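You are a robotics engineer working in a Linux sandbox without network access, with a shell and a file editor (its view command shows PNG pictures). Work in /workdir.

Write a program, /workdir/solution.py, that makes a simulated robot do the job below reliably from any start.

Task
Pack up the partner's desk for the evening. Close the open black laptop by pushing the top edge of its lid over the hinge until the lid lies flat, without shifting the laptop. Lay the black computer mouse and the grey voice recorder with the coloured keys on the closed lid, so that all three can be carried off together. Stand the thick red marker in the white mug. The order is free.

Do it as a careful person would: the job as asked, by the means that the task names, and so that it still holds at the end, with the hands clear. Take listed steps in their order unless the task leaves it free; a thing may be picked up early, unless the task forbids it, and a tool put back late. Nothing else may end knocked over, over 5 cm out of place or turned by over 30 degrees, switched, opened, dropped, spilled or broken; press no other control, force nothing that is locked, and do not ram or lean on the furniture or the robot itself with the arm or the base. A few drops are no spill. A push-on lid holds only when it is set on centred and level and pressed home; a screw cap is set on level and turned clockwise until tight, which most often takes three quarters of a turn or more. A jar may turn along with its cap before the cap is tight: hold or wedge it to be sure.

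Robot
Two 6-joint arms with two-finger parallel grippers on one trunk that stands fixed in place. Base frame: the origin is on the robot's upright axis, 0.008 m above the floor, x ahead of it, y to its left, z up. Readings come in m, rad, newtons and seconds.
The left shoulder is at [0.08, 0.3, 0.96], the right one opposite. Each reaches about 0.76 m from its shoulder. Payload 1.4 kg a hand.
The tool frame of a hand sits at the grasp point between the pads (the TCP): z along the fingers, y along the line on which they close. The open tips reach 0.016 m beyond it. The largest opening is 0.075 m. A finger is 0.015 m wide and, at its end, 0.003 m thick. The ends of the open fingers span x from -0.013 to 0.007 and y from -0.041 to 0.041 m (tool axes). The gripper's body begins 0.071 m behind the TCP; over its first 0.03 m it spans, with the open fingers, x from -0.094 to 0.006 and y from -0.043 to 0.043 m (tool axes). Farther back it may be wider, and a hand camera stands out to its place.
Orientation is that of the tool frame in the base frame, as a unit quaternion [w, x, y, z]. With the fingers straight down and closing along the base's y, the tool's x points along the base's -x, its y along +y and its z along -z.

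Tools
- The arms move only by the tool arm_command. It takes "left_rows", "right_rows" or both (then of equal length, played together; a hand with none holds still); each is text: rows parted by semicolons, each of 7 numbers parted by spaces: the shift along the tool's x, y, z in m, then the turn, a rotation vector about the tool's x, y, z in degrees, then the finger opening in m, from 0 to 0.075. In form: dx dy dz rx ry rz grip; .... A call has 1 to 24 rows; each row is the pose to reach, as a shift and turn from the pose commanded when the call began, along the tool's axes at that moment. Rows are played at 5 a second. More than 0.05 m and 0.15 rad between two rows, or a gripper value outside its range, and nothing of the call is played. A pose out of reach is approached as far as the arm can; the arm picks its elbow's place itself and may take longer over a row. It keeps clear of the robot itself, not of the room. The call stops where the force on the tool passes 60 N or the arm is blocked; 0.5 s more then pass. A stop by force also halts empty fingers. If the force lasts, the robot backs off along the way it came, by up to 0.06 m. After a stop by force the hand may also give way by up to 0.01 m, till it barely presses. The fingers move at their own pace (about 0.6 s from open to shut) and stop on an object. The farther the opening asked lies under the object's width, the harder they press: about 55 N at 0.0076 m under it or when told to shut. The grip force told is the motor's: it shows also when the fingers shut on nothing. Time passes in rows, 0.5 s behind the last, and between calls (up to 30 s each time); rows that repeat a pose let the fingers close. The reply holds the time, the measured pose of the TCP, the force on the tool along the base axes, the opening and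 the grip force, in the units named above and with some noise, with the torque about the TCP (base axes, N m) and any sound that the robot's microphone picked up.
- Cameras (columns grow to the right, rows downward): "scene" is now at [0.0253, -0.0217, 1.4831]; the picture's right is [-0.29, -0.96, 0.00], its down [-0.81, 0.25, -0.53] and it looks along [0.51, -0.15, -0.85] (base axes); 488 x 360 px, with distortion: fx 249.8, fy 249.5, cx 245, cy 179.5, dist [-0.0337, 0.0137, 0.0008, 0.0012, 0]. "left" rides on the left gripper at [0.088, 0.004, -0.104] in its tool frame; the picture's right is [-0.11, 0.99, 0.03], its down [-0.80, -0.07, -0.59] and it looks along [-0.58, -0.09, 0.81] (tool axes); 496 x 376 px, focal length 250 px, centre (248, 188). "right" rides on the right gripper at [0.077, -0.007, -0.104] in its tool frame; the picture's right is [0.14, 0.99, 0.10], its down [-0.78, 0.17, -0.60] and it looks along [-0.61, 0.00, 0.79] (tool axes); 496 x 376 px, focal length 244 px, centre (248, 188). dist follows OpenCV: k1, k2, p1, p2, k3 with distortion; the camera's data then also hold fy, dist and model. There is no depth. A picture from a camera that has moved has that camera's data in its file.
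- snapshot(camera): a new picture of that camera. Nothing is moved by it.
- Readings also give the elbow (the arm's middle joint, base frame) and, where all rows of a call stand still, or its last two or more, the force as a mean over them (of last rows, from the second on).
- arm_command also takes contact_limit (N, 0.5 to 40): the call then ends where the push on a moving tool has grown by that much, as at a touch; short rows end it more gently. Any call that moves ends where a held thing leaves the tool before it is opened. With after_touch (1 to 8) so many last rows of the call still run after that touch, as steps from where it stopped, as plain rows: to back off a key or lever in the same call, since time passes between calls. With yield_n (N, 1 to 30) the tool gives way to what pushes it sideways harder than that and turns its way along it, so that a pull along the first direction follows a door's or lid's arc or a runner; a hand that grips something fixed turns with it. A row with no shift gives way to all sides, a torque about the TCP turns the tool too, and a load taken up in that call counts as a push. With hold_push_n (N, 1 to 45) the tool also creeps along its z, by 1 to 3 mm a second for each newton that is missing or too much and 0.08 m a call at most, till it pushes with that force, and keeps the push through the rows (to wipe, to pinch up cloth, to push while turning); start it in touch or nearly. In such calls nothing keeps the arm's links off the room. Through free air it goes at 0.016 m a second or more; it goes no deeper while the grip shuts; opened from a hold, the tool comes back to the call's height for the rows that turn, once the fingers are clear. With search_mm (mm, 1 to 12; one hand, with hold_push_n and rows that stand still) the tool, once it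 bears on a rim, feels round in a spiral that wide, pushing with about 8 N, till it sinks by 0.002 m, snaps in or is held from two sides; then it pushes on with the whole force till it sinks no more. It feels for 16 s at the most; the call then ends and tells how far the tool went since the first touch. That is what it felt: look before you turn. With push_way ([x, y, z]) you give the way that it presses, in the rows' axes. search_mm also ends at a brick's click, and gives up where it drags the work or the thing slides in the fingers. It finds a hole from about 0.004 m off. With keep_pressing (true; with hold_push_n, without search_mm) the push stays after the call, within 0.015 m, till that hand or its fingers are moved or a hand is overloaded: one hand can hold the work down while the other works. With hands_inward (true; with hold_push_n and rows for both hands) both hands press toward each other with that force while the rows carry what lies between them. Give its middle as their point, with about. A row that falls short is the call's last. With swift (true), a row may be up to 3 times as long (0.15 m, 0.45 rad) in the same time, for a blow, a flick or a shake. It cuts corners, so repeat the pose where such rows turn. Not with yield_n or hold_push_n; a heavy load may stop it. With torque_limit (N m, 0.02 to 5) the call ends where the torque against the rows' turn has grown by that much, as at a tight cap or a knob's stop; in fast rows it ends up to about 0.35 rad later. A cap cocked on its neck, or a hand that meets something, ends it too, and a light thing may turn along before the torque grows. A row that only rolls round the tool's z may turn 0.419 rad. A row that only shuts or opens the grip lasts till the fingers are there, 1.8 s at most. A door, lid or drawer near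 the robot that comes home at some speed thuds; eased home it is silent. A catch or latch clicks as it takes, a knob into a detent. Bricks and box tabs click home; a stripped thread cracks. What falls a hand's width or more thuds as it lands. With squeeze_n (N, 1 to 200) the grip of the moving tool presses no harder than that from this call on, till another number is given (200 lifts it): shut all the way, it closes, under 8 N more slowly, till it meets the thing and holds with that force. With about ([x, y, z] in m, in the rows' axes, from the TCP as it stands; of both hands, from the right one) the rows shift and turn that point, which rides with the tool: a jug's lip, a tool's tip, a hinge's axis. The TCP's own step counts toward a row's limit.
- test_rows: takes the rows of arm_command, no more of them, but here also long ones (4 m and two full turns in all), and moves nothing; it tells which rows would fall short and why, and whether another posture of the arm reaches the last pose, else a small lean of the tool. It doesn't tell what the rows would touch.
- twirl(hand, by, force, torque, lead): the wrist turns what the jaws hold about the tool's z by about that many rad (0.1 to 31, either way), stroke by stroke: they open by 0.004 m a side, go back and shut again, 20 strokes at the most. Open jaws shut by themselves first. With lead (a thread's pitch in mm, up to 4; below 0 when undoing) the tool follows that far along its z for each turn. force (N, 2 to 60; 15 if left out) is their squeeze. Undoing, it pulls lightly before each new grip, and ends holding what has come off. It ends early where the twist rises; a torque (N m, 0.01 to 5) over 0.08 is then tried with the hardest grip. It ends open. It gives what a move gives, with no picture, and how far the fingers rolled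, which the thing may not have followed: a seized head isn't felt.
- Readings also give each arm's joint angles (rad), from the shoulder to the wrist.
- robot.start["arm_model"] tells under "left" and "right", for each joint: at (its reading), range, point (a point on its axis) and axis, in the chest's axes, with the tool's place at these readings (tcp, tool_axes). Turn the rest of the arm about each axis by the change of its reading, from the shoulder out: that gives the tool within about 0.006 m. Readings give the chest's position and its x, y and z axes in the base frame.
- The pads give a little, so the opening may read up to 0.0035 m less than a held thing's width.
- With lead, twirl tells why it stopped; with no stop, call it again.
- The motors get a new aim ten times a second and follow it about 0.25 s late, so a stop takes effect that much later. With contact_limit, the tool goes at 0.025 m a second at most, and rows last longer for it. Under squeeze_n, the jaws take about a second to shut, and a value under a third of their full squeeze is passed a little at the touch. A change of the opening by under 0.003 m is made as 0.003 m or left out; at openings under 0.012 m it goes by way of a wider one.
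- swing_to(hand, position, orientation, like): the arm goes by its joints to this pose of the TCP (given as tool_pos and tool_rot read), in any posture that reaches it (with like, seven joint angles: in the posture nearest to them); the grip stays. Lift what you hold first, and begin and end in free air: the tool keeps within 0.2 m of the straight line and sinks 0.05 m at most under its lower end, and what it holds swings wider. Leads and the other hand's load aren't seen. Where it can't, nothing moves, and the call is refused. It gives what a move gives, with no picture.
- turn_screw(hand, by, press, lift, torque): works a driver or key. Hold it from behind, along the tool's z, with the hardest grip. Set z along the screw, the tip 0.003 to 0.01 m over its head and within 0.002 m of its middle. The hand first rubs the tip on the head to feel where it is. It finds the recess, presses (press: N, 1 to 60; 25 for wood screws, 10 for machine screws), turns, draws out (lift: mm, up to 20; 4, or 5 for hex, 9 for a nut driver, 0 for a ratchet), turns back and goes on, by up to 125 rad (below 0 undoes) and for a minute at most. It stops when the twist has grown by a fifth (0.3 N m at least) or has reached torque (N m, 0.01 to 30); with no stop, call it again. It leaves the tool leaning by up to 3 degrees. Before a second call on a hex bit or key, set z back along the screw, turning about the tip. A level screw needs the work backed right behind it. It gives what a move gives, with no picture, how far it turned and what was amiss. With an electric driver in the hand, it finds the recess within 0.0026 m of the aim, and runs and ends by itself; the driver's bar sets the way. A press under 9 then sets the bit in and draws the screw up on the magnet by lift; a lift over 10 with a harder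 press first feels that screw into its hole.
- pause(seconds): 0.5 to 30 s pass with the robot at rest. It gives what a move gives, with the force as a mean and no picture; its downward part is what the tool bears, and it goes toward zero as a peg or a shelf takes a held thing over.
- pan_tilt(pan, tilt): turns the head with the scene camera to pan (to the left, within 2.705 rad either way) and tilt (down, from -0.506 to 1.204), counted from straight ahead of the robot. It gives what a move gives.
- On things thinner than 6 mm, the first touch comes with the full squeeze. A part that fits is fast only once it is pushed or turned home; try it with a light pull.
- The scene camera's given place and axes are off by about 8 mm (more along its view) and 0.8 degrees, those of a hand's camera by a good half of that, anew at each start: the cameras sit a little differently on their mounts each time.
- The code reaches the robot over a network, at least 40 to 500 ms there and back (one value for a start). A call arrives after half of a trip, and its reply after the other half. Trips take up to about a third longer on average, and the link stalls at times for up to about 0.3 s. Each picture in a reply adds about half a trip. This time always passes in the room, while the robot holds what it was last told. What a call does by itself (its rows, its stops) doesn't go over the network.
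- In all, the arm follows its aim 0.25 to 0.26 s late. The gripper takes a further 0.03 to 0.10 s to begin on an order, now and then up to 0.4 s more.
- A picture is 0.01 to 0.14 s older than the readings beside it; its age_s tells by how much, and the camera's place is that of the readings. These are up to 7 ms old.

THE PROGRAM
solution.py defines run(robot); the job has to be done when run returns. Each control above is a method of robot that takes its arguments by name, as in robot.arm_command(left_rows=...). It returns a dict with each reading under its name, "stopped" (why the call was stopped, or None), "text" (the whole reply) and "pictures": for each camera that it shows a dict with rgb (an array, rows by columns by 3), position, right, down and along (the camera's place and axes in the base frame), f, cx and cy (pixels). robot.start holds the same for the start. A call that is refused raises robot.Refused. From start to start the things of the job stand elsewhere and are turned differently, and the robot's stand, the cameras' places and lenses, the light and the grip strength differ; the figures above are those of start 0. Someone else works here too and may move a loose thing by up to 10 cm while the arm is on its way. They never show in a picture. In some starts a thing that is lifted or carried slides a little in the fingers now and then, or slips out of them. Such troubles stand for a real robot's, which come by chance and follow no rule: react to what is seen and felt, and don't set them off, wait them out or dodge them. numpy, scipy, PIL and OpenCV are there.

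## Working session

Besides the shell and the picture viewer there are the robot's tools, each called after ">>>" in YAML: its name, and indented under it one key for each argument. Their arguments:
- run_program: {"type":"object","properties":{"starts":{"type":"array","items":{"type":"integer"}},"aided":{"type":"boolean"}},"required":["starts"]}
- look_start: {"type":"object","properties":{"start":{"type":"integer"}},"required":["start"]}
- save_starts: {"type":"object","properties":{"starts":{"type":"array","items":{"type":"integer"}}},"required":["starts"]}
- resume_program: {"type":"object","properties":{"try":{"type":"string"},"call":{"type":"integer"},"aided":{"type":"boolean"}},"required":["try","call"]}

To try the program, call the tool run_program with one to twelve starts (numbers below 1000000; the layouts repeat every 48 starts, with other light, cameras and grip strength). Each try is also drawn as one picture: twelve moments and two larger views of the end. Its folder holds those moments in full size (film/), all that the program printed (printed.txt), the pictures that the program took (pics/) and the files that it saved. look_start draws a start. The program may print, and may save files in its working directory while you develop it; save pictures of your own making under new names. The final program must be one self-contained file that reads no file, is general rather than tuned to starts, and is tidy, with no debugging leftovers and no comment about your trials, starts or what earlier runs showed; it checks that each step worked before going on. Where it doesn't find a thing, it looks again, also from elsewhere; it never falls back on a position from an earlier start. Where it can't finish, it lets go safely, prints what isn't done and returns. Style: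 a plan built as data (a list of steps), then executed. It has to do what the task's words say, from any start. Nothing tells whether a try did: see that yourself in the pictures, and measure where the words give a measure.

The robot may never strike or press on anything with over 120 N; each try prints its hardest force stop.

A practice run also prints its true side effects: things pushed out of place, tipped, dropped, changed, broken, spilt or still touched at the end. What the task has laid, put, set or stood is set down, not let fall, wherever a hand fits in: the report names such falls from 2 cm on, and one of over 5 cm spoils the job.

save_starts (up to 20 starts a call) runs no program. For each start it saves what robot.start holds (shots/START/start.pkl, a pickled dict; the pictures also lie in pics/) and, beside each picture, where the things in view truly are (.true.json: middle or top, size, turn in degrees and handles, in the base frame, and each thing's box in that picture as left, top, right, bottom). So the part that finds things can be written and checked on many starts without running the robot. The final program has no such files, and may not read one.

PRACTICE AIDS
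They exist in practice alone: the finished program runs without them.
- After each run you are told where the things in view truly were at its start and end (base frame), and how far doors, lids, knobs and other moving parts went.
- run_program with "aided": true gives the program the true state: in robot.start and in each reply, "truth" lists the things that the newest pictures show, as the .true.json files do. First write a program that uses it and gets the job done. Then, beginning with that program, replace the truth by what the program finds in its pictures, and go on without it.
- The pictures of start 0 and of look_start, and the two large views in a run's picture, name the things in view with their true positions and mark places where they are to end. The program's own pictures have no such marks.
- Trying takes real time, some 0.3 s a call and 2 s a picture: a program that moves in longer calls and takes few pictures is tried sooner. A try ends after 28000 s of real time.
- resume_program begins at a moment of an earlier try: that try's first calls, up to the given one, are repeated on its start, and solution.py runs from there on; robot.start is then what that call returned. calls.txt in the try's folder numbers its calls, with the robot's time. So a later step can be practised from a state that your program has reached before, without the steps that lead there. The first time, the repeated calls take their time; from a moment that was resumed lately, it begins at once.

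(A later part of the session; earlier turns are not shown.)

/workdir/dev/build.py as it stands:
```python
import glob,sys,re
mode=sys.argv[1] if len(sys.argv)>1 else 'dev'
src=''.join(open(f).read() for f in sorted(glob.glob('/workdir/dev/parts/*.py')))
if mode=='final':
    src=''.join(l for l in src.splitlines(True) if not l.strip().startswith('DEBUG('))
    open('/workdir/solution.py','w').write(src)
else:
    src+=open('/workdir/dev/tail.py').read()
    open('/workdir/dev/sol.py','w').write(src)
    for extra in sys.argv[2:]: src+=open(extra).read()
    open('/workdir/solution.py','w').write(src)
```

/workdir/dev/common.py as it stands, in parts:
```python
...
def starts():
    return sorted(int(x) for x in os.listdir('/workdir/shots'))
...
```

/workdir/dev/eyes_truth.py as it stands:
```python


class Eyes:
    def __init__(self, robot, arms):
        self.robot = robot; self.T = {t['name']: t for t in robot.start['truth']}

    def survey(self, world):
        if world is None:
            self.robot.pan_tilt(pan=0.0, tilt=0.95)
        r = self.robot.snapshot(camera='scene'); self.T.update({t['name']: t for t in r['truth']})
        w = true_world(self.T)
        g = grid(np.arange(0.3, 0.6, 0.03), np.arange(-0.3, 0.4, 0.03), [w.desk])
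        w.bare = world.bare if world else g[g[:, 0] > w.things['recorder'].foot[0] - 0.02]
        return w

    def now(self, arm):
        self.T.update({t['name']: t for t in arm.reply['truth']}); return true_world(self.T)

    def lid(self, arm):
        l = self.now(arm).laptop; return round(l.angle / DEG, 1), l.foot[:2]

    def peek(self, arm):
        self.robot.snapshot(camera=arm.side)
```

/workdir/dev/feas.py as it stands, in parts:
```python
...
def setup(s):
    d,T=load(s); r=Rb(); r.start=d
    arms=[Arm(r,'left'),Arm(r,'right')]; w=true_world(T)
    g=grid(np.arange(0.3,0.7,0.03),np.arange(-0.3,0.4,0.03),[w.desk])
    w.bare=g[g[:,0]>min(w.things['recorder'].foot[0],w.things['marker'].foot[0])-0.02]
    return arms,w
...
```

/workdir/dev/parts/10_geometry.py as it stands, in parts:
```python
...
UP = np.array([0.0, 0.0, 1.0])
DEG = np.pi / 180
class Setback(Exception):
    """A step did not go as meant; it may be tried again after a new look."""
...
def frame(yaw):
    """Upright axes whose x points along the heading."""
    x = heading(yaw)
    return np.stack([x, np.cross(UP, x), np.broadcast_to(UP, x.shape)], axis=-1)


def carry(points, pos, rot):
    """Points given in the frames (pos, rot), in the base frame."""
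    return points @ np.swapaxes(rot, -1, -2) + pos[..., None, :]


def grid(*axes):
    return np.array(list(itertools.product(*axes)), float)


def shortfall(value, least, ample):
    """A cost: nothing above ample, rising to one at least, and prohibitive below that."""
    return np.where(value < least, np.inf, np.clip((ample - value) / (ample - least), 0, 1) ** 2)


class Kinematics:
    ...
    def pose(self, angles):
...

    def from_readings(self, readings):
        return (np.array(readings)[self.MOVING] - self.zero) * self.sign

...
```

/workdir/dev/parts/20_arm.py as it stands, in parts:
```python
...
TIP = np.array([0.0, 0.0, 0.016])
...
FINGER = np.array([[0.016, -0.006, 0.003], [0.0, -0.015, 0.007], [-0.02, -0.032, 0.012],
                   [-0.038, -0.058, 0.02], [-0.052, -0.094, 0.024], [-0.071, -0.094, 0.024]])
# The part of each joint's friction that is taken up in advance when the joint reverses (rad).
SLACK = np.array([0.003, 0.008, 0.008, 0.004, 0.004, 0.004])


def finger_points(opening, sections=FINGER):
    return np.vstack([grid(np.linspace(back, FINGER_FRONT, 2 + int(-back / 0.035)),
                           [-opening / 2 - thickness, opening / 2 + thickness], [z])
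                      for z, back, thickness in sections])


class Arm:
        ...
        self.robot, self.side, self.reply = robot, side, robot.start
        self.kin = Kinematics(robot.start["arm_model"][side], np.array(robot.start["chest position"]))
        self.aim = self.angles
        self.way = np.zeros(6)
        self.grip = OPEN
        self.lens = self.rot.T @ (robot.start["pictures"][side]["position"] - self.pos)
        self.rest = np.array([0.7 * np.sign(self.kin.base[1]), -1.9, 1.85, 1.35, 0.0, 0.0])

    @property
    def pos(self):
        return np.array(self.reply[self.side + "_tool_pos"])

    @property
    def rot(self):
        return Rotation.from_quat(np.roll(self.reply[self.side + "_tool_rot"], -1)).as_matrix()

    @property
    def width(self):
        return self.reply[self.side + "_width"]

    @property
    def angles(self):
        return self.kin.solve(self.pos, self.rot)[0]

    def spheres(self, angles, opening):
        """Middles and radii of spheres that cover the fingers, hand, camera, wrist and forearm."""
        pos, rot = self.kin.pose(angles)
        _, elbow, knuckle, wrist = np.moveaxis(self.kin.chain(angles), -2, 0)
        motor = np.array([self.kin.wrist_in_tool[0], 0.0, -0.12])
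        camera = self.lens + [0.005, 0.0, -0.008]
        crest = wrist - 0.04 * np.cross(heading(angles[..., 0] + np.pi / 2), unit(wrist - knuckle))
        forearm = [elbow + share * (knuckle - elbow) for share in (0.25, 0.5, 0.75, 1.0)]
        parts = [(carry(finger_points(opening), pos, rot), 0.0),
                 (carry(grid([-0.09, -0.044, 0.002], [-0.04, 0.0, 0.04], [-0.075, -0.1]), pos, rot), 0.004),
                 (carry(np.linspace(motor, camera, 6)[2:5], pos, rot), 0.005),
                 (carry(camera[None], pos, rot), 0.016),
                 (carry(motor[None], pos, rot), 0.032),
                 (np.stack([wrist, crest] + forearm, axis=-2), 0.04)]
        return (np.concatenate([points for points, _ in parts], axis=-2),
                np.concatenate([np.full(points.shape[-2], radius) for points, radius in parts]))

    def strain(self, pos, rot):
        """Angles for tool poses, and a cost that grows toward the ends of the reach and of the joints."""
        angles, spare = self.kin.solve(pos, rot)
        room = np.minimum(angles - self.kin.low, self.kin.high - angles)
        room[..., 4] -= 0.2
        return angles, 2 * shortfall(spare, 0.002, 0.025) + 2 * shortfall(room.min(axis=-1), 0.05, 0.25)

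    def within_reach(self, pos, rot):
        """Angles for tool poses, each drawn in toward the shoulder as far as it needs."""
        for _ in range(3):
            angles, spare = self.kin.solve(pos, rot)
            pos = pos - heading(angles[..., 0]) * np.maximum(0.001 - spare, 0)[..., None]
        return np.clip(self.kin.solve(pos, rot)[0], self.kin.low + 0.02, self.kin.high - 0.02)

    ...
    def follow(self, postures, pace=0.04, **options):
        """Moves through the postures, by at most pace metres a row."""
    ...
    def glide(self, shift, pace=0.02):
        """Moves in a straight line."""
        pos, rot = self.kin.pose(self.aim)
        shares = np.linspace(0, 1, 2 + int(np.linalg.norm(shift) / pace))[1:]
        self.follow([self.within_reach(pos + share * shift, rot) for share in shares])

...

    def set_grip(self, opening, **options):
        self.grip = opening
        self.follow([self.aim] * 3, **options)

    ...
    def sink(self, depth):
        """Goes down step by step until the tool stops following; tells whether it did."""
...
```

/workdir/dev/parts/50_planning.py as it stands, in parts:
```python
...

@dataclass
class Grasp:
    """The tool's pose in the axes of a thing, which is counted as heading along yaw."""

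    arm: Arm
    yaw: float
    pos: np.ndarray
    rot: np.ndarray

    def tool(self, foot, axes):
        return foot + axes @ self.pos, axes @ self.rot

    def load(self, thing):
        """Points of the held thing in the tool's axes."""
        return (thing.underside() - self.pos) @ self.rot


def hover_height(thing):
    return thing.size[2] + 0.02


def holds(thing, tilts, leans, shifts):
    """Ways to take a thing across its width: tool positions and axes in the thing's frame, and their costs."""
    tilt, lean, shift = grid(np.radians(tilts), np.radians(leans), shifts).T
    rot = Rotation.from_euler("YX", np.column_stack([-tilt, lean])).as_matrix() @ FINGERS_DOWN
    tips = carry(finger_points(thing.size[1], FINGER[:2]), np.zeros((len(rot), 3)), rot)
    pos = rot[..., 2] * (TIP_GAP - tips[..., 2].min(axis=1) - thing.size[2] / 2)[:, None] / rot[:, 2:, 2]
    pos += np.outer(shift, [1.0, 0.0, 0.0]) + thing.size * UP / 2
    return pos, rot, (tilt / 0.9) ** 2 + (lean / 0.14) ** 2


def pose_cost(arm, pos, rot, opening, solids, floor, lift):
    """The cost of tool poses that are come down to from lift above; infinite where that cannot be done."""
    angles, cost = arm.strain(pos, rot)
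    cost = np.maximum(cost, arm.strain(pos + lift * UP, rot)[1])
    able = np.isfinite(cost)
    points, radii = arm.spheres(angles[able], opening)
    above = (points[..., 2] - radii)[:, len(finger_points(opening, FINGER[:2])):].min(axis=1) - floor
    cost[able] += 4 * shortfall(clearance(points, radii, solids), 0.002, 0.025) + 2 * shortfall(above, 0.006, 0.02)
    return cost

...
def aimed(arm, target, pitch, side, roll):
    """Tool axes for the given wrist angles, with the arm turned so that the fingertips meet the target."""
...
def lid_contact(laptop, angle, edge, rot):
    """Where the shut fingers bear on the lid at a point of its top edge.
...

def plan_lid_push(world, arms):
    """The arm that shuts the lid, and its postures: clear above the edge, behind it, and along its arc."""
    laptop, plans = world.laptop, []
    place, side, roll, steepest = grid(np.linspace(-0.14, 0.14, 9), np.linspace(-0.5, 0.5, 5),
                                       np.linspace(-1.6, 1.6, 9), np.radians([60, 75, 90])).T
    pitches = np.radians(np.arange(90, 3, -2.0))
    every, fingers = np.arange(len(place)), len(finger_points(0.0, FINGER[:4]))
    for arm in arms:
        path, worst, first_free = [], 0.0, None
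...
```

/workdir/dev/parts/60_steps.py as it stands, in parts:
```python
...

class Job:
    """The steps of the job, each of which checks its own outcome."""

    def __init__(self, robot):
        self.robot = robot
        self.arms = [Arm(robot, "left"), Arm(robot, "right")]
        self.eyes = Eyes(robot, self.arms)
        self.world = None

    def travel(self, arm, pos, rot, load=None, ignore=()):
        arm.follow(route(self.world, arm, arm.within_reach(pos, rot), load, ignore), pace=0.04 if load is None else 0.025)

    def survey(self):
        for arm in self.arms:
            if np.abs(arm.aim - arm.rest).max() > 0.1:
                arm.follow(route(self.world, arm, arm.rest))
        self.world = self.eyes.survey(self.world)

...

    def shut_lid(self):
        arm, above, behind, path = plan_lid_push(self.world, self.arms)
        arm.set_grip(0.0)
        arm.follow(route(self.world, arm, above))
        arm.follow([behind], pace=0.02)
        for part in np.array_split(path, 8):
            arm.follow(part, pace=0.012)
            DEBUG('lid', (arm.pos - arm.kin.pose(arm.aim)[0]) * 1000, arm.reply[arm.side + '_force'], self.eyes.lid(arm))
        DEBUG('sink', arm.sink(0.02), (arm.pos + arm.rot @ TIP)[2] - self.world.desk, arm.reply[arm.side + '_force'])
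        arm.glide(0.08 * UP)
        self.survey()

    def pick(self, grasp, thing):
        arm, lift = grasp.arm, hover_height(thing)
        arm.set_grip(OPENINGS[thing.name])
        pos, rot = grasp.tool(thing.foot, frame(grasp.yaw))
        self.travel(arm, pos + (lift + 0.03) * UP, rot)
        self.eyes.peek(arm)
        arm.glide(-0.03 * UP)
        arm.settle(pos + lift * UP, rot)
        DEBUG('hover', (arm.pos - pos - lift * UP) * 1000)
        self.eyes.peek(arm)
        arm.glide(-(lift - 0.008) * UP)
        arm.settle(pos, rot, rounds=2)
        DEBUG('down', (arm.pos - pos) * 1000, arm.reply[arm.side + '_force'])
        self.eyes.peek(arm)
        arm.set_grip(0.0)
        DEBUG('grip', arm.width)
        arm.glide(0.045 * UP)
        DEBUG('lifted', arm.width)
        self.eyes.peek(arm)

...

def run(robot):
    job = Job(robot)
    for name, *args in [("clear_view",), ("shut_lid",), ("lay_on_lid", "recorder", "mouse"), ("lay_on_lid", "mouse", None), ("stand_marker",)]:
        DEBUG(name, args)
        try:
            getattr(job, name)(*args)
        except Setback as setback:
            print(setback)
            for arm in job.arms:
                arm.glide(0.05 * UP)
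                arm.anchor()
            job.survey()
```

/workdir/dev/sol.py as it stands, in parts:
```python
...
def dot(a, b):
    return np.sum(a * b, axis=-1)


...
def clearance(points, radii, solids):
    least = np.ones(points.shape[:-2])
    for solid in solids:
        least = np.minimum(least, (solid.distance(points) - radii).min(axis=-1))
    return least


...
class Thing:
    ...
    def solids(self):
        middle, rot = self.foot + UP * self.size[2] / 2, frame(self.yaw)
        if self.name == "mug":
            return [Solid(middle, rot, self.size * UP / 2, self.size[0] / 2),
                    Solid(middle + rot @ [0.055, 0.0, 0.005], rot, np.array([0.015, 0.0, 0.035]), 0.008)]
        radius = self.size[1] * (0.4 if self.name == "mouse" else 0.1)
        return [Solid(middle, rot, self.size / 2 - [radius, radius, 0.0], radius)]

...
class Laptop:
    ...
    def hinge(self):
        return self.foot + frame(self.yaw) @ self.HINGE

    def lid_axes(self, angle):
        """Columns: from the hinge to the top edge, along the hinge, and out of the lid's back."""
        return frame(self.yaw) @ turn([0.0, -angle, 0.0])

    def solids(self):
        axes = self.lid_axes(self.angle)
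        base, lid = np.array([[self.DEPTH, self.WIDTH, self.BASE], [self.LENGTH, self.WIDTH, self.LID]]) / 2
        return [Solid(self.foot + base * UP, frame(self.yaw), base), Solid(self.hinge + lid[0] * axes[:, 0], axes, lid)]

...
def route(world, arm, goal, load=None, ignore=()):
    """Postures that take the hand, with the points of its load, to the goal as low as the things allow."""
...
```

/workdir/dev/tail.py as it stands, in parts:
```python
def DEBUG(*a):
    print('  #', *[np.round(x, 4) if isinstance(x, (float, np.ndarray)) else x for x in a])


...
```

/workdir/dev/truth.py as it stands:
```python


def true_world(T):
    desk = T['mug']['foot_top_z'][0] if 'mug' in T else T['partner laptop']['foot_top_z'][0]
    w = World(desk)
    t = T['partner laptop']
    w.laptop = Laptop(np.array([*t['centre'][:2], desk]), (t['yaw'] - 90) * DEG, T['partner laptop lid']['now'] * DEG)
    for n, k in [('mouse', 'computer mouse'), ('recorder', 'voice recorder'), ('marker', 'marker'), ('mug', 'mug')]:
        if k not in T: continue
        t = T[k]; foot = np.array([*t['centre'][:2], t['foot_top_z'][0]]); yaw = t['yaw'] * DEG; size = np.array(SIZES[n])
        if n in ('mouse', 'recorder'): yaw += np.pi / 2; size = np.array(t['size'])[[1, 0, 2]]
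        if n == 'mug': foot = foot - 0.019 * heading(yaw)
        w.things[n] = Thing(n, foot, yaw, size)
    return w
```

View /workdir/start0/pics/000_scene.png

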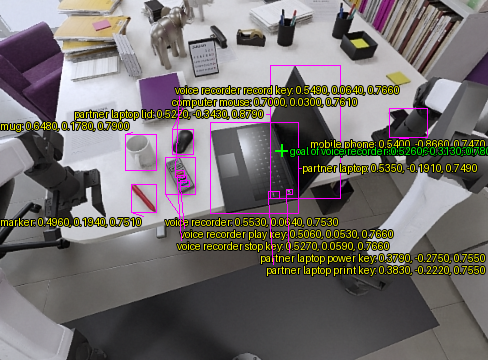

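```bash
cd /workdir/dev; python3 - <<'E'
import re
p='parts/20_arm.py'; s=open(p).read()
s=s.replace('''SLACK = np.array([0.003, 0.008, 0.008, 0.004, 0.004, 0.004])
''','''SLACK = np.array([0.003, 0.008, 0.008, 0.004, 0.004, 0.004])
# The torque with which each joint pulls toward its aim (N m per rad).
STIFFNESS = np.array([80.0, 80.0, 80.0, 10.0, 10.0, 10.0])
''')
s=s.replace('''    def spheres(self, angles, opening):''','''    @property
    def push(self):
        """The force with which the tool pushes, told by how far the joints lag behind their aim."""
        levers = self.kin.levers(self.angles) / (STIFFNESS * SLACK)[:, None]
        return np.linalg.lstsq(levers, (self.aim - self.angles) / SLACK, rcond=None)[0]

    def spheres(self, angles, opening):''')
s=s.replace('''    def set_grip(self''','''    def bear(self, posture, force, pace=0.012):
        """Aims so that the tool pushes with the force when the soft joints stand at the posture."""
        aim = posture + self.kin.levers(posture) @ force / STIFFNESS
        self.follow([self.within_reach(*self.kin.pose(aim))], pace)

    def set_grip(self''')
open(p,'w').write(s)
p='parts/10_geometry.py'; s=open(p).read()
s=s.replace('''    def from_readings(self, readings):''','''    def levers(self, angles):
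        """How the tool moves with each joint (m per rad)."""
        return (self.pose(angles + 1e-5 * np.eye(6))[0] - self.pose(angles)[0]) / 1e-5

    def from_readings(self, readings):''')
open(p,'w').write(s)

p='parts/50_planning.py'; s=open(p).read()
s=s[:s.index('def plan_lid_push')]
s+='''@dataclass
class LidPush:
    """An arm's postures above the lid's top edge, behind it and at each angle of its arc."""

    cost: float
    arm: Arm
    above: np.ndarray
    behind: np.ndarray
    angles: np.ndarray
    path: np.ndarray


@dataclass
class BaseHold:
    """An arm's pose with its fingertips on the palm rest, its way out, and the lid's angle at which it leaves."""

    cost: float
    arm: Arm
    pos: np.ndarray
    rot: np.ndarray
    out: np.ndarray
    until: float


def plan_lid_push(world, arm):
    laptop = world.laptop
    place, side, roll, steepest = grid(np.linspace(-0.14, 0.14, 9), np.linspace(-0.5, 0.5, 5),
                                       np.linspace(-1.6, 1.6, 9), np.radians([60, 75, 90])).T
    pitches = np.radians(np.arange(90, 3, -2.0))
    every, fingers = np.arange(len(place)), len(finger_points(0.0, FINGER[:4]))
    arc = np.linspace(laptop.angle, 0, 2 + int(laptop.angle / (7 * DEG)))
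    path, frees, worst = [], [], 0.0
    for angle in arc:
        radial, along, _ = laptop.lid_axes(angle).T
        edge = (laptop.hinge + laptop.LENGTH * radial + np.outer(place, along))[:, None]
        rot = aimed(arm, edge, np.minimum(pitches, steepest[:, None]), side[:, None], roll[:, None])
        pos, free, slant = lid_contact(laptop, angle, edge, rot)
        angles, cost = arm.strain(pos, rot)
        if not path:
            cost = np.maximum(cost, arm.strain(pos + 0.035 * free, rot)[1])
        pick = every, (0.3 * cost - 2 * pitches).argmin(axis=1)
        points, radii = arm.spheres(angles[pick], 0.0)
        gap = np.minimum(clearance(points, radii, world.solids("laptop")),
                         clearance(points[:, fingers:], radii[fingers:], replace(laptop, angle=angle).solids()))
        worst = np.maximum(worst, cost[pick] + 2 * slant[pick] ** 2 + 4 * shortfall(gap, -0.03, 0.035))
        path.append(angles[pick])
        frees.append(free[pick])
    costs = worst + (place / 0.2) ** 2 + 0.2 * (side ** 2 + 0.3 * roll ** 2 - steepest)
    best = costs.argmin()
    DEBUG('lid', arm.side, costs[best], place[best], side[best], roll[best], np.degrees(np.array(path)[[0, -1], best, 1:4].sum(axis=1)))
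    pos, rot = arm.kin.pose(path[0][best])
    behind = pos + 0.035 * frees[0][best]
    top = laptop.hinge[2] + laptop.LENGTH * np.sin(laptop.angle)
    above = behind + UP * max(top + 0.04 - (behind + rot @ TIP)[2], 0.01)
    return LidPush(costs[best], arm, arm.within_reach(above, rot), arm.within_reach(behind, rot), arc, np.array(path)[:, best])


def plan_base_hold(world, arm, push):
    """How the other hand keeps the laptop from sliding for as long as the lid and the pushing hand leave it room."""
    laptop = world.laptop
    forward, across, pitch, side, roll = grid([0.06, 0.09], [-0.145, -0.115, -0.085, 0.085, 0.115, 0.145],
                                              np.radians(np.arange(20, 91, 5)), np.linspace(-0.6, 0.6, 5),
                                              np.linspace(-1.6, 1.6, 5)).T
    spots = carry(np.column_stack([forward, across, np.full(len(across), laptop.BASE)]), laptop.foot, frame(laptop.yaw))
    rot = aimed(arm, spots, pitch, side, roll)
    pos, out = spots - rot @ TIP, 0.03 * UP - 0.07 * rot[..., 2]
    costs = pose_cost(arm, pos, rot, 0.0, world.solids("laptop"), world.desk + laptop.BASE, 0.03)
    costs += 0.2 * (side ** 2 + 0.3 * roll ** 2 - pitch) + 5 * forward + 2 * np.abs(across)
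    able = np.isfinite(costs)
    if not able.any():
        return None
    pos, rot, out, costs = pos[able], rot[able], out[able], costs[able]
    points, radii = arm.spheres(arm.within_reach(np.array([pos, pos + out]), rot), 0.0)
    until, free = np.full(len(pos), np.inf), np.ones(len(pos), bool)
    for angle, posture in zip(push.angles, push.path):
        others, other_radii = push.arm.spheres(posture, 0.0)
        apart = np.linalg.norm(points[..., radii > 0.01, None, :] - others[other_radii > 0.01], axis=-1)
        free &= apart.min(axis=(0, 2, 3)) > 0.19
        free &= clearance(points, radii, replace(laptop, angle=angle).solids()[1:]).min(axis=0) > 0.04
        until[free] = max(angle, 35 * DEG)
    costs += ((until - 35 * DEG) / (25 * DEG)) ** 2
    best = costs.argmin()
    DEBUG('hold', arm.side, costs[best], forward[able][best], across[able][best], np.degrees(np.array([pitch, side, roll])[:, able][:, best]), np.degrees(until[best]))
    return BaseHold(costs[best], arm, pos[best], rot[best], out[best], until[best]) if np.isfinite(costs[best]) else None


def plan_shutting(world, arms):
    """The push that shuts the lid and, where the other hand gets there, its hold on the base."""
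    pushes = [plan_lid_push(world, arm) for arm in arms]
    plans = [(push, plan_base_hold(world, arm, push)) for push, arm in zip(pushes, arms[::-1]) if np.isfinite(push.cost)]
    if not plans:
        raise Setback("the lid's top edge is out of reach")
    return min(plans, key=lambda plan: plan[0].cost + min(plan[1].cost if plan[1] else np.inf, 6.0))
'''
open(p,'w').write(s)
E
python3 build.py dev; cat > feas_lid.py <<'E'
from feas import *
out=[]
sol.DEBUG=lambda *a: out.append(' '.join(x[:1] if isinstance(x,str) else ('%.2f'%x if np.ndim(x)==0 else '/'.join('%.0f'%y for y in x)) for x in a))
for s in [int(a) for a in sys.argv[1:]] or starts():
    arms,w=setup(s); t=time.time(); out.clear()
    p,h=plan_shutting(w,arms); a=p.arm.side[0]
    print(s,'%.1fs'%(time.time()-t),np.round(w.laptop.foot[:2],2),round(w.laptop.yaw/DEG),'|',' | '.join(o for o in out if o.startswith('l '+a) or (o[0]=='h' and o[2]!=a)),'' if h else 'NOHOLD',flush=True)
E
python3 feas_lid.py
```

```text
0 4.2s [ 0.54 -0.19] 85 | l r -0.20 0.00 -0.50 0.40 75/77 | h l 0.46 0.06 0.09 50/17/-46 39.38 
1 4.1s [ 0.51 -0.03] -259 | l r -0.14 0.04 -0.25 0.80 75/76 | h l 0.50 0.06 0.09 60/34/-46 40.52 
2 3.5s [ 0.66 -0.22] 11 | l r 0.07 -0.04 0.00 1.20 75/40 | h l 8.59 0.06 0.14 35/17/92 97.72 
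3 3.9s [ 0.46 -0.3 ] -188 | l r 2.37 0.04 0.00 0.00 40/90 | h l 0.58 0.09 -0.12 50/0/46 39.38 
4 4.1s [ 0.54 -0.18] -182 | l r 3.63 0.07 0.00 0.00 24/90 | h l 0.48 0.06 -0.09 50/-17/46 40.60 
5 4.0s [ 0.46 -0.23] -198 | l r 1.99 0.07 0.00 0.40 46/90 | h l 0.54 0.09 -0.09 50/0/46 40.92 
6 3.7s [ 0.54 -0.19] -261 | l r -0.07 0.00 -0.50 0.40 62/84 | h l 0.48 0.06 0.09 60/34/-46 39.38 
7 4.2s [ 0.49 -0.12] 85 | l r -0.21 0.00 -0.50 0.00 75/77 | h l 0.46 0.06 0.09 50/17/-46 39.38 
8 4.2s [ 0.59 -0.12] -172 | l r 8.19 0.11 0.00 0.00 4/90 | h l 0.46 0.06 -0.09 50/-17/46 39.38 
9 4.0s [ 0.58 -0.05] 89 | l r -0.10 0.00 -0.25 0.40 64/55 | h l 0.46 0.06 0.09 50/17/-46 39.38 
10 3.9s [ 0.5  -0.14] -251 | l r -0.05 0.00 -0.50 0.40 66/90 | h l 0.50 0.09 -0.09 60/17/-46 39.38 
11 4.1s [ 0.53 -0.13] 84 | l r -0.18 0.04 -0.50 0.00 75/77 | h l 0.46 0.06 0.09 50/17/-46 39.38 
12 4.2s [ 0.54 -0.11] -263 | l r -0.12 0.04 -0.50 0.80 75/77 | h l 0.48 0.06 0.09 60/34/-46 39.38 
13 3.5s [ 0.52 -0.26] 81 | l r -0.21 0.00 -0.50 0.00 75/77 | h l 0.38 0.06 0.09 55/17/-46 40.28 
14 4.1s [ 0.57 -0.13] 85 | l r -0.12 0.00 -0.50 0.80 60/62 | h l 0.48 0.09 0.09 65/17/-46 39.38 
15 3.4s [ 0.66 -0.17] 19 | l r 0.05 0.04 0.00 1.20 75/42 | h l 2.79 0.06 0.14 40/17/-46 60.60 
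16 4.5s [ 0.52 -0.19] -184 | l r 3.58 0.07 0.00 0.00 28/90 | h l 0.46 0.06 -0.09 50/-17/46 39.38 
17 4.0s [ 0.55 -0.14] -270 | l r -0.17 0.04 -0.50 0.40 75/77 | h l 0.38 0.06 0.09 55/17/-46 40.60 
18 3.8s [ 0.57 -0.3 ] -264 | l r 0.11 0.04 -0.50 0.40 58/92 | h l 0.69 0.09 0.12 50/17/-46 39.38 
19 3.4s [ 0.64 -0.36] 17 | l r -0.05 0.04 -0.25 0.80 75/48 NOHOLD
20 3.7s [ 0.69 -0.15] 67 | l r -0.02 0.04 -0.25 0.80 64/40 | h l 0.73 0.09 0.14 50/17/-46 39.38 
21 3.8s [ 0.58 -0.1 ] -220 | l r 1.61 0.14 -0.50 0.40 44/92 | h l 0.49 0.06 -0.09 50/0/-92 39.38 
22 4.2s [ 0.55 -0.05] -254 | l r -0.07 0.04 -0.50 0.00 64/74 | h l 0.46 0.06 -0.09 50/17/-46 39.38 
23 4.4s [ 0.48 -0.06] -266 | l r -0.18 0.04 -0.50 0.00 75/77 | h l 0.46 0.06 -0.09 50/17/-46 39.38 
24 4.3s [ 0.48 -0.1 ] 89 | l r -0.21 0.00 -0.50 0.00 75/77 | h l 0.46 0.06 -0.09 50/17/-46 39.38 
25 3.9s [ 0.44 -0.05] 44 | l r -0.14 0.00 -0.25 0.80 60/60 | h l 0.30 0.06 0.09 90/34/0 41.56 
26 3.9s [ 0.5  -0.17] -189 | l r 2.83 0.07 0.00 0.00 36/90 | h l 0.50 0.06 -0.09 50/-17/46 41.36 
27 4.0s [ 0.53 -0.15] 83 | l r -0.18 0.04 -0.50 0.00 75/77 | h l 0.46 0.06 0.09 50/17/-46 39.38 
28 3.8s [ 0.56 -0.11] 84 | l r -0.13 0.00 -0.50 0.40 72/64 | h l 0.41 0.06 0.09 55/17/-46 41.68 
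29 3.8s [ 0.52 -0.24] -270 | l r -0.15 0.04 -0.50 0.40 75/77 | h l 0.48 0.09 0.09 65/17/-46 39.38 
30 4.1s [ 0.59 -0.11] -261 | l r -0.03 0.00 -0.50 0.80 58/66 | h l 0.48 0.06 0.09 60/34/-46 39.38 
31 3.5s [ 0.71 -0.04] -269 | l r 0.04 0.07 -0.25 0.80 52/43 | h l 0.84 0.09 0.14 65/34/0 46.95 
32 3.8s [ 0.44 -0.28] -178 | l r 1.97 0.00 0.00 0.00 44/90 | h l 0.52 0.06 -0.14 55/-17/46 41.56 
33 3.6s [ 0.63 -0.24] 12 | l r 0.09 0.00 0.00 1.20 75/52 | h l 3.55 0.06 0.14 35/17/-46 59.06 
34 3.6s [ 0.62 -0.14] -252 | l r 0.15 0.07 -0.50 0.00 50/80 | h l 0.50 0.09 0.09 60/17/-46 39.38 
35 4.1s [ 0.52 -0.12] 83 | l r -0.17 0.04 -0.50 0.40 75/77 | h l 0.46 0.06 0.09 50/17/-46 39.38 
```

```bash
cd /workdir/dev; python3 - <<'E'
p='parts/60_steps.py'; s=open(p).read()
a=s.index('    def shut_lid(self):'); b=s.index('    def pick(self')
s=s[:a]+'''    def hold_base(self, hold):
        arm = hold.arm
        arm.grip = 0.0
        self.travel(arm, hold.pos + 0.03 * UP, hold.rot)
        if not arm.sink(0.06):
            raise Setback("the laptop's base was not felt")
        DEBUG('base', (arm.pos - hold.pos) * 1000, arm.push)
        arm.bear(arm.angles, -HOLDING_FORCE * UP)
        DEBUG('held', (arm.pos - hold.pos) * 1000, arm.push, arm.reply[arm.side + '_force'], self.eyes.lid(arm))

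    def leave_base(self, hold):
        arm = hold.arm
        DEBUG('holding', (arm.pos - hold.pos) * 1000, arm.push)
        arm.bear(arm.angles, 0 * UP)
        arm.glide(0.015 * UP)
        arm.glide(hold.out)

    def shut_lid(self):
        push, hold = plan_shutting(self.world, self.arms)
        arm, laptop, force = push.arm, self.world.laptop, 0.0
        arm.grip = 0.0
        arm.follow(route(self.world, arm, push.above))
        if hold:
            self.hold_base(hold)
        arm.follow([push.behind], pace=0.02)
        for angle, posture in zip(push.angles, push.path):
            if hold and angle < hold.until:
                hold.arm.reply = arm.reply
                self.leave_base(hold)
                hold = None
            way = -laptop.lid_axes(angle)[:, 2]
            for _ in range(8):
                arm.bear(posture, force * way)
                force = max(dot(arm.push, way), 0.0)
                lag = dot(arm.kin.pose(posture)[0] - arm.pos, way)
                DEBUG('lid', round(angle / DEG), round(lag * 1000), np.round(arm.push @ laptop.lid_axes(angle), 1), self.eyes.lid(arm))
                if lag < 0.012:
                    break
                if force > 25:
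                    raise Setback("the lid does not give way")
        DEBUG('sink', arm.sink(0.02), (arm.pos + arm.rot @ TIP)[2] - self.world.desk, arm.push)
        arm.bear(arm.angles, 0 * UP)
        arm.glide(0.08 * UP)
        DEBUG('end', self.eyes.lid(arm))
        self.survey()

'''+s[b:]
s=s.replace('''

class Job:''','''
HOLDING_FORCE = 18.0


class Job:''')
s=s.replace('for name, *args in [("clear_view",), ("shut_lid",), ("lay_on_lid", "recorder", "mouse"), ("lay_on_lid", "mouse", None), ("stand_marker",)]:','for name, *args in PLAN:')
s=s.replace('def run(robot):','''PLAN = [("clear_view",), ("shut_lid",), ("lay_on_lid", "recorder", "mouse"), ("lay_on_lid", "mouse", None), ("stand_marker",)]


def run(robot):''')
open(p,'w').write(s)
p='eyes_truth.py'; s=open(p).read()
s=s.replace("return round(l.angle / DEG, 1), l.foot[:2]","return round(l.angle / DEG, 1), np.round((l.foot[:2] - self.l0.foot[:2]) * 1000).tolist(), round((l.yaw - self.l0.yaw) / DEG), self.T['partner laptop'].get('tilt')")
s=s.replace("robot.start['truth']}\n","robot.start['truth']}; self.l0 = true_world(self.T).laptop\n")
open(p,'w').write(s)
open('only_lid.py','w').write('\nPLAN = PLAN[:2]\n')
E
python3 build.py dev truth.py eyes_truth.py only_lid.py
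```

```text
(no output)
```

>>> run_program:
  starts: [4,8,3,19,33,10]
  aided: true

```text
start 4: the program ran to its end; ended at 83 s after 60 calls; force stops 0; side effects: partner laptop was pushed out of place; picture: runs/007_start4/film.png
truly, at the start (base frame, m): partner laptop lid middle [0.682, -0.181, 0.898], turned to 101.5 degrees (shut 0.0, open 105.0); computer mouse middle [0.642, 0.173, 0.776], turned 101.0 degrees; partner laptop middle [0.536, -0.175, 0.766], turned -92.0 degrees; voice recorder middle [0.458, 0.126, 0.769], turned 97.0 degrees; marker middle [0.517, 0.249, 0.767], turned -71.0 degrees; mug middle [0.624, 0.305, 0.806], turned 178.0 degrees; partner laptop print key middle [0.574, -0.326, 0.772], slid to -0.0 (shut 0.0, open 0.002); voice recorder record key middle [0.462, 0.127, 0.782], slid to -0.0 (shut 0.0, open 0.002); voice recorder stop key middle [0.483, 0.13, 0.782], slid to -0.0 (shut 0.0, open 0.002); voice recorder play key middle [0.505, 0.132, 0.782], slid to -0.0 (shut 0.0, open 0.002); partner laptop power key middle [0.628, -0.328, 0.772], slid to -0.0 (shut 0.0, open 0.002)
truly, at the end (base frame, m): partner laptop lid middle [0.592, -0.246, 0.899], turned to 98.9 degrees (shut 0.0, open 105.0); computer mouse middle [0.642, 0.173, 0.776], turned 101.0 degrees; partner laptop middle [0.463, -0.192, 0.766], turned -113.0 degrees; voice recorder middle [0.458, 0.126, 0.769], turned 97.0 degrees; marker middle [0.517, 0.249, 0.767], turned -71.0 degrees; mug middle [0.624, 0.305, 0.806], turned 178.0 degrees; partner laptop print key middle [0.445, -0.347, 0.773], slid to -0.0 (shut 0.0, open 0.002); partner laptop power key middle [0.494, -0.367, 0.773], slid to -0.0 (shut 0.0, open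 0.002); voice recorder record key middle [0.462, 0.127, 0.782], slid to -0.0 (shut 0.0, open 0.002)
truly, parts that move: partner laptop lid turns from 0 (shut) to 105 (open) degrees: 101.5 at the start, 98.9 to 101.5 on the way, 98.9 at the end; partner laptop print key slides from 0 (shut) to 2 (open) mm: -0 at the start, -0 to -0 on the way, -0 at the end; voice recorder record key slides from 0 (shut) to 2 (open) mm: -0 at the start, -0 to -0 on the way, -0 at the end; voice recorder stop key slides from 0 (shut) to 2 (open) mm: -0 at the start, -0 to -0 on the way, -0 at the end; voice recorder play key slides from 0 (shut) to 2 (open) mm: -0 at the start, -0 to -0 on the way, -0 at the end; partner laptop power key slides from 0 (shut) to 2 (open) mm: -0 at the start, -0 to -0 on the way, -0 at the end
the right arm was stopped: stopped in row 2 (right hand): the arm was blocked (hand on something outside); the commanded pose is now the measured one

start 8: the program ran to its end; ended at 82 s after 49 calls; force stops 0; side effects: none; picture: runs/007_start8/film.png
truly, at the start (base frame, m): partner laptop lid middle [0.741, -0.101, 0.897], turned to 105.0 degrees (shut 0.0, open 105.0); computer mouse middle [0.625, 0.131, 0.78], turned 71.0 degrees; partner laptop middle [0.589, -0.122, 0.767], turned -82.0 degrees; voice recorder middle [0.452, 0.141, 0.77], turned -100.0 degrees; marker middle [0.422, 0.315, 0.768], turned -117.0 degrees; mug middle [0.593, 0.291, 0.807], turned 78.0 degrees; voice recorder play key middle [0.405, 0.15, 0.783], slid to -0.0 (shut 0.0, open 0.002); voice recorder stop key middle [0.426, 0.146, 0.783], slid to -0.0 (shut 0.0, open 0.002); voice recorder record key middle [0.448, 0.142, 0.783], slid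 to -0.0 (shut 0.0, open 0.002); partner laptop print key middle [0.654, -0.264, 0.774], slid to -0.0 (shut 0.0, open 0.002); partner laptop power key middle [0.706, -0.256, 0.774], slid to -0.0 (shut 0.0, open 0.002); summons sheet middle [0.765, 0.515, 0.76], its own corners [[0.599, 0.591, 0.76], [0.638, 0.384, 0.76], [0.93, 0.44, 0.76], [0.891, 0.646, 0.76]], 100% lying open
truly, at the end (base frame, m): partner laptop lid middle [0.738, -0.101, 0.898], turned to 103.8 degrees (shut 0.0, open 105.0); computer mouse middle [0.625, 0.131, 0.78], turned 71.0 degrees; partner laptop middle [0.589, -0.122, 0.767], turned -82.0 degrees; voice recorder middle [0.452, 0.141, 0.77], turned -100.0 degrees; marker middle [0.422, 0.315, 0.768], turned -117.0 degrees; mug middle [0.593, 0.291, 0.807], turned 78.0 degrees; voice recorder play key middle [0.405, 0.15, 0.783], slid to -0.0 (shut 0.0, open 0.002); voice recorder stop key middle [0.426, 0.146, 0.783], slid to -0.0 (shut 0.0, open 0.002); voice recorder record key middle [0.448, 0.142, 0.783], slid to -0.0 (shut 0.0, open 0.002)
truly, parts that move: partner laptop lid turns from 0 (shut) to 105 (open) degrees: 105 at the start, 103.7 to 105.2 on the way, 103.8 at the end; voice recorder play key slides from 0 (shut) to 2 (open) mm: -0 at the start, -0 to -0 on the way, -0 at the end; voice recorder stop key slides from 0 (shut) to 2 (open) mm: -0 at the start, -0 to -0 on the way, -0 at the end; voice recorder record key slides from 0 (shut) to 2 (open) mm: -0 at the start, -0 to -0 on the way, -0 at the end; partner laptop print key slides from 0 (shut) to 2 (open) mm: -0 at the start, -0 to -0 on the way, -0 at the end; partner laptop power key slides from 0 (shut) to 2 (open) mm: -0 at the start, -0 to -0 on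 the way, -0 at the end

start 3: the program ran to its end; ended at 73 s after 46 calls; force stops 0; side effects: none; picture: runs/007_start3/film.png
truly, at the start (base frame, m): partner laptop lid middle [0.609, -0.326, 0.885], turned to 105.0 degrees (shut 0.0, open 105.0); computer mouse middle [0.611, -0.034, 0.768], turned -83.0 degrees; partner laptop middle [0.458, -0.305, 0.755], turned -98.0 degrees; voice recorder middle [0.435, 0.058, 0.758], turned 133.0 degrees; marker middle [0.436, 0.341, 0.756], turned -87.0 degrees; mug middle [0.625, 0.204, 0.795], turned 63.0 degrees; partner laptop print key middle [0.48, -0.459, 0.762], slid to -0.0 (shut 0.0, open 0.002); partner laptop power key middle [0.533, -0.466, 0.762], slid to -0.0 (shut 0.0, open 0.002); voice recorder play key middle [0.47, 0.091, 0.771], slid to -0.0 (shut 0.0, open 0.002); voice recorder stop key middle [0.454, 0.076, 0.771], slid to -0.0 (shut 0.0, open 0.002); voice recorder record key middle [0.438, 0.06, 0.771], slid to -0.0 (shut 0.0, open 0.002); summons sheet middle [0.792, 0.442, 0.748], its own corners [[0.634, 0.533, 0.748], [0.654, 0.324, 0.748], [0.95, 0.351, 0.748], [0.93, 0.56, 0.748]], 100% lying open
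truly, at the end (base frame, m): partner laptop lid middle [0.457, -0.305, 0.769], turned to -0.0 degrees (shut 0.0, open 105.0); computer mouse middle [0.611, -0.034, 0.768], turned -83.0 degrees; partner laptop middle [0.458, -0.305, 0.755], turned -98.0 degrees; voice recorder middle [0.435, 0.058, 0.758], turned 133.0 degrees; marker middle [0.436, 0.341, 0.756], turned -87.0 degrees; mug middle [0.625, 0.204, 0.795], turned 63.0 degrees
truly, parts that move: partner laptop lid turns from 0 (shut) to 105 (open) degrees: 105 at the start, -0 to 105.1 on the way, -0 at the end; partner laptop print key slides from 0 (shut) to 2 (open) mm: -0 at the start, -0 to -0 on the way, -0 at the end; partner laptop power key slides from 0 (shut) to 2 (open) mm: -0 at the start, -0 to -0 on the way, -0 at the end; voice recorder play key slides from 0 (shut) to 2 (open) mm: -0 at the start, -0 to -0 on the way, -0 at the end; voice recorder stop key slides from 0 (shut) to 2 (open) mm: -0 at the start, -0 to -0 on the way, -0 at the end; voice recorder record key slides from 0 (shut) to 2 (open) mm: -0 at the start, -0 to -0 on the way, -0 at the end

start 19: the program ran to its end; ended at 51 s after 34 calls; force stops 0; side effects: none; picture: runs/007_start19/film.png
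truly, at the start (base frame, m): partner laptop lid middle [0.498, -0.405, 0.887], turned to 103.9 degrees (shut 0.0, open 105.0); computer mouse middle [0.757, -0.02, 0.768], turned -4.0 degrees; partner laptop middle [0.642, -0.361, 0.756], turned 107.0 degrees; voice recorder middle [0.564, -0.034, 0.759], turned 70.0 degrees; marker middle [0.539, 0.241, 0.757], turned 68.0 degrees; mug middle [0.647, 0.152, 0.796], turned -17.0 degrees; voice recorder record key middle [0.567, -0.035, 0.772], slid to -0.0 (shut 0.0, open 0.002); voice recorder stop key middle [0.588, -0.043, 0.772], slid to -0.0 (shut 0.0, open 0.002); voice recorder play key middle [0.609, -0.05, 0.772], slid to -0.0 (shut 0.0, open 0.002)
truly, at the end (base frame, m): partner laptop lid middle [0.643, -0.36, 0.77], turned to -0.0 degrees (shut 0.0, open 105.0); computer mouse middle [0.757, -0.02, 0.768], turned -4.0 degrees; partner laptop middle [0.642, -0.361, 0.756], turned 107.0 degrees; voice recorder middle [0.564, -0.034, 0.759], turned 70.0 degrees; marker middle [0.539, 0.241, 0.757], turned 68.0 degrees; mug middle [0.647, 0.152, 0.796], turned -17.0 degrees
truly, parts that move: partner laptop lid turns from 0 (shut) to 105 (open) degrees: 103.9 at the start, 0 to 103.9 on the way, -0 at the end; voice recorder record key slides from 0 (shut) to 2 (open) mm: -0 at the start, -0 to -0 on the way, -0 at the end; voice recorder stop key slides from 0 (shut) to 2 (open) mm: -0 at the start, -0 to -0 on the way, -0 at the end; voice recorder play key slides from 0 (shut) to 2 (open) mm: -0 at the start, -0 to -0 on the way, -0 at the end; partner laptop print key slides from 0 (shut) to 2 (open) mm: -0 at the start, -0 to -0 on the way, -0 at the end

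start 33: the program ran to its end; ended at 90 s after 49 calls; force stops 0; side effects: none; picture: runs/007_start33/film.png
truly, at the start (base frame, m): partner laptop lid middle [0.479, -0.266, 0.889], turned to 105.0 degrees (shut 0.0, open 105.0); computer mouse middle [0.724, 0.098, 0.772], turned 130.0 degrees; partner laptop middle [0.628, -0.235, 0.759], turned 102.0 degrees; voice recorder middle [0.549, 0.128, 0.763], turned -90.0 degrees; marker middle [0.532, 0.271, 0.761], turned -36.0 degrees; mug middle [0.735, 0.224, 0.799], turned -107.0 degrees; voice recorder play key middle [0.501, 0.128, 0.775], slid to -0.0 (shut 0.0, open 0.002); voice recorder stop key middle [0.523, 0.128, 0.775], slid to -0.0 (shut 0.0, open 0.002); voice recorder record key middle [0.545, 0.128, 0.775], slid to -0.0 (shut 0.0, open 0.002); partner laptop print key middle [0.555, -0.097, 0.766], slid to -0.0 (shut 0.0, open 0.002)
truly, at the end (base frame, m): partner laptop lid middle [0.629, -0.234, 0.773], turned to -0.0 degrees (shut 0.0, open 105.0); computer mouse middle [0.724, 0.098, 0.772], turned 130.0 degrees; partner laptop middle [0.628, -0.235, 0.759], turned 102.0 degrees; voice recorder middle [0.549, 0.128, 0.763], turned -90.0 degrees; marker middle [0.532, 0.271, 0.761], turned -36.0 degrees; mug middle [0.735, 0.224, 0.799], turned -107.0 degrees
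truly, parts that move: partner laptop lid turns from 0 (shut) to 105 (open) degrees: 105 at the start, -0 to 105 on the way, -0 at the end; voice recorder play key slides from 0 (shut) to 2 (open) mm: -0 at the start, -0 to -0 on the way, -0 at the end; voice recorder stop key slides from 0 (shut) to 2 (open) mm: -0 at the start, -0 to -0 on the way, -0 at the end; voice recorder record key slides from 0 (shut) to 2 (open) mm: -0 at the start, -0 to -0 on the way, -0 at the end; partner laptop print key slides from 0 (shut) to 2 (open) mm: -0 at the start, -0 to -0 on the way, -0 at the end

start 10: the program ran to its end; ended at 86 s after 53 calls; force stops 0; side effects: partner laptop was pushed out of place; picture: runs/007_start10/film.png
truly, at the start (base frame, m): partner laptop lid middle [0.553, -0.28, 0.882], turned to 105.0 degrees (shut 0.0, open 105.0); computer mouse middle [0.609, 0.191, 0.764], turned 176.0 degrees; partner laptop middle [0.504, -0.135, 0.751], turned -161.0 degrees; voice recorder middle [0.436, 0.139, 0.755], turned 134.0 degrees; marker middle [0.397, 0.294, 0.753], turned 103.0 degrees; mug middle [0.493, 0.313, 0.791], turned 107.0 degrees; voice recorder play key middle [0.471, 0.172, 0.768], slid to -0.0 (shut 0.0, open 0.002); voice recorder stop key middle [0.455, 0.157, 0.768], slid to -0.0 (shut 0.0, open 0.002); voice recorder record key middle [0.439, 0.142, 0.768], slid to -0.0 (shut 0.0, open 0.002); partner laptop power key middle [0.394, -0.275, 0.758], slid to -0.0 (shut 0.0, open 0.002); partner laptop print key middle [0.377, -0.224, 0.758], slid to -0.0 (shut 0.0, open 0.002); mobile phone middle [0.619, -0.724, 0.748], turned -78.0 degrees; summons sheet middle [0.698, 0.564, 0.744], its own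 corners [[0.527, 0.628, 0.745], [0.581, 0.425, 0.745], [0.868, 0.501, 0.745], [0.815, 0.704, 0.744]], 100% lying open; court diary middle [0.81, 0.307, 0.784], turned -73.0 degrees
truly, at the end (base frame, m): partner laptop lid middle [0.426, -0.057, 0.882], turned to 78.0 degrees (shut 0.0, open 105.0); computer mouse middle [0.61, 0.208, 0.764], turned 175.0 degrees; partner laptop middle [0.435, 0.039, 0.75], turned 175.0 degrees; voice recorder middle [0.448, 0.208, 0.755], turned 102.0 degrees; marker middle [0.401, 0.298, 0.752], turned 103.0 degrees; mug middle [0.493, 0.313, 0.791], turned 107.0 degrees; voice recorder record key middle [0.452, 0.209, 0.768], slid to -0.0 (shut 0.0, open 0.002); voice recorder stop key middle [0.473, 0.214, 0.768], slid to -0.0 (shut 0.0, open 0.002); voice recorder play key middle [0.495, 0.218, 0.768], slid to -0.0 (shut 0.0, open 0.002); partner laptop power key middle [0.278, -0.045, 0.756], slid to -0.0 (shut 0.0, open 0.002)
truly, parts that move: partner laptop lid turns from 0 (shut) to 105 (open) degrees: 105 at the start, 77.9 to 105 on the way, 78 at the end; voice recorder play key slides from 0 (shut) to 2 (open) mm: -0 at the start, -0 to -0 on the way, -0 at the end; voice recorder stop key slides from 0 (shut) to 2 (open) mm: -0 at the start, -0 to -0 on the way, -0 at the end; voice recorder record key slides from 0 (shut) to 2 (open) mm: -0 at the start, -0 to -0 on the way, -0 at the end; partner laptop power key slides from 0 (shut) to 2 (open) mm: -0 at the start, -0 to -0 on the way, -0 at the end; partner laptop print key slides from 0 (shut) to 2 (open) mm: -0 at the start, -0 to -0 on the way, -0 at the end
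```

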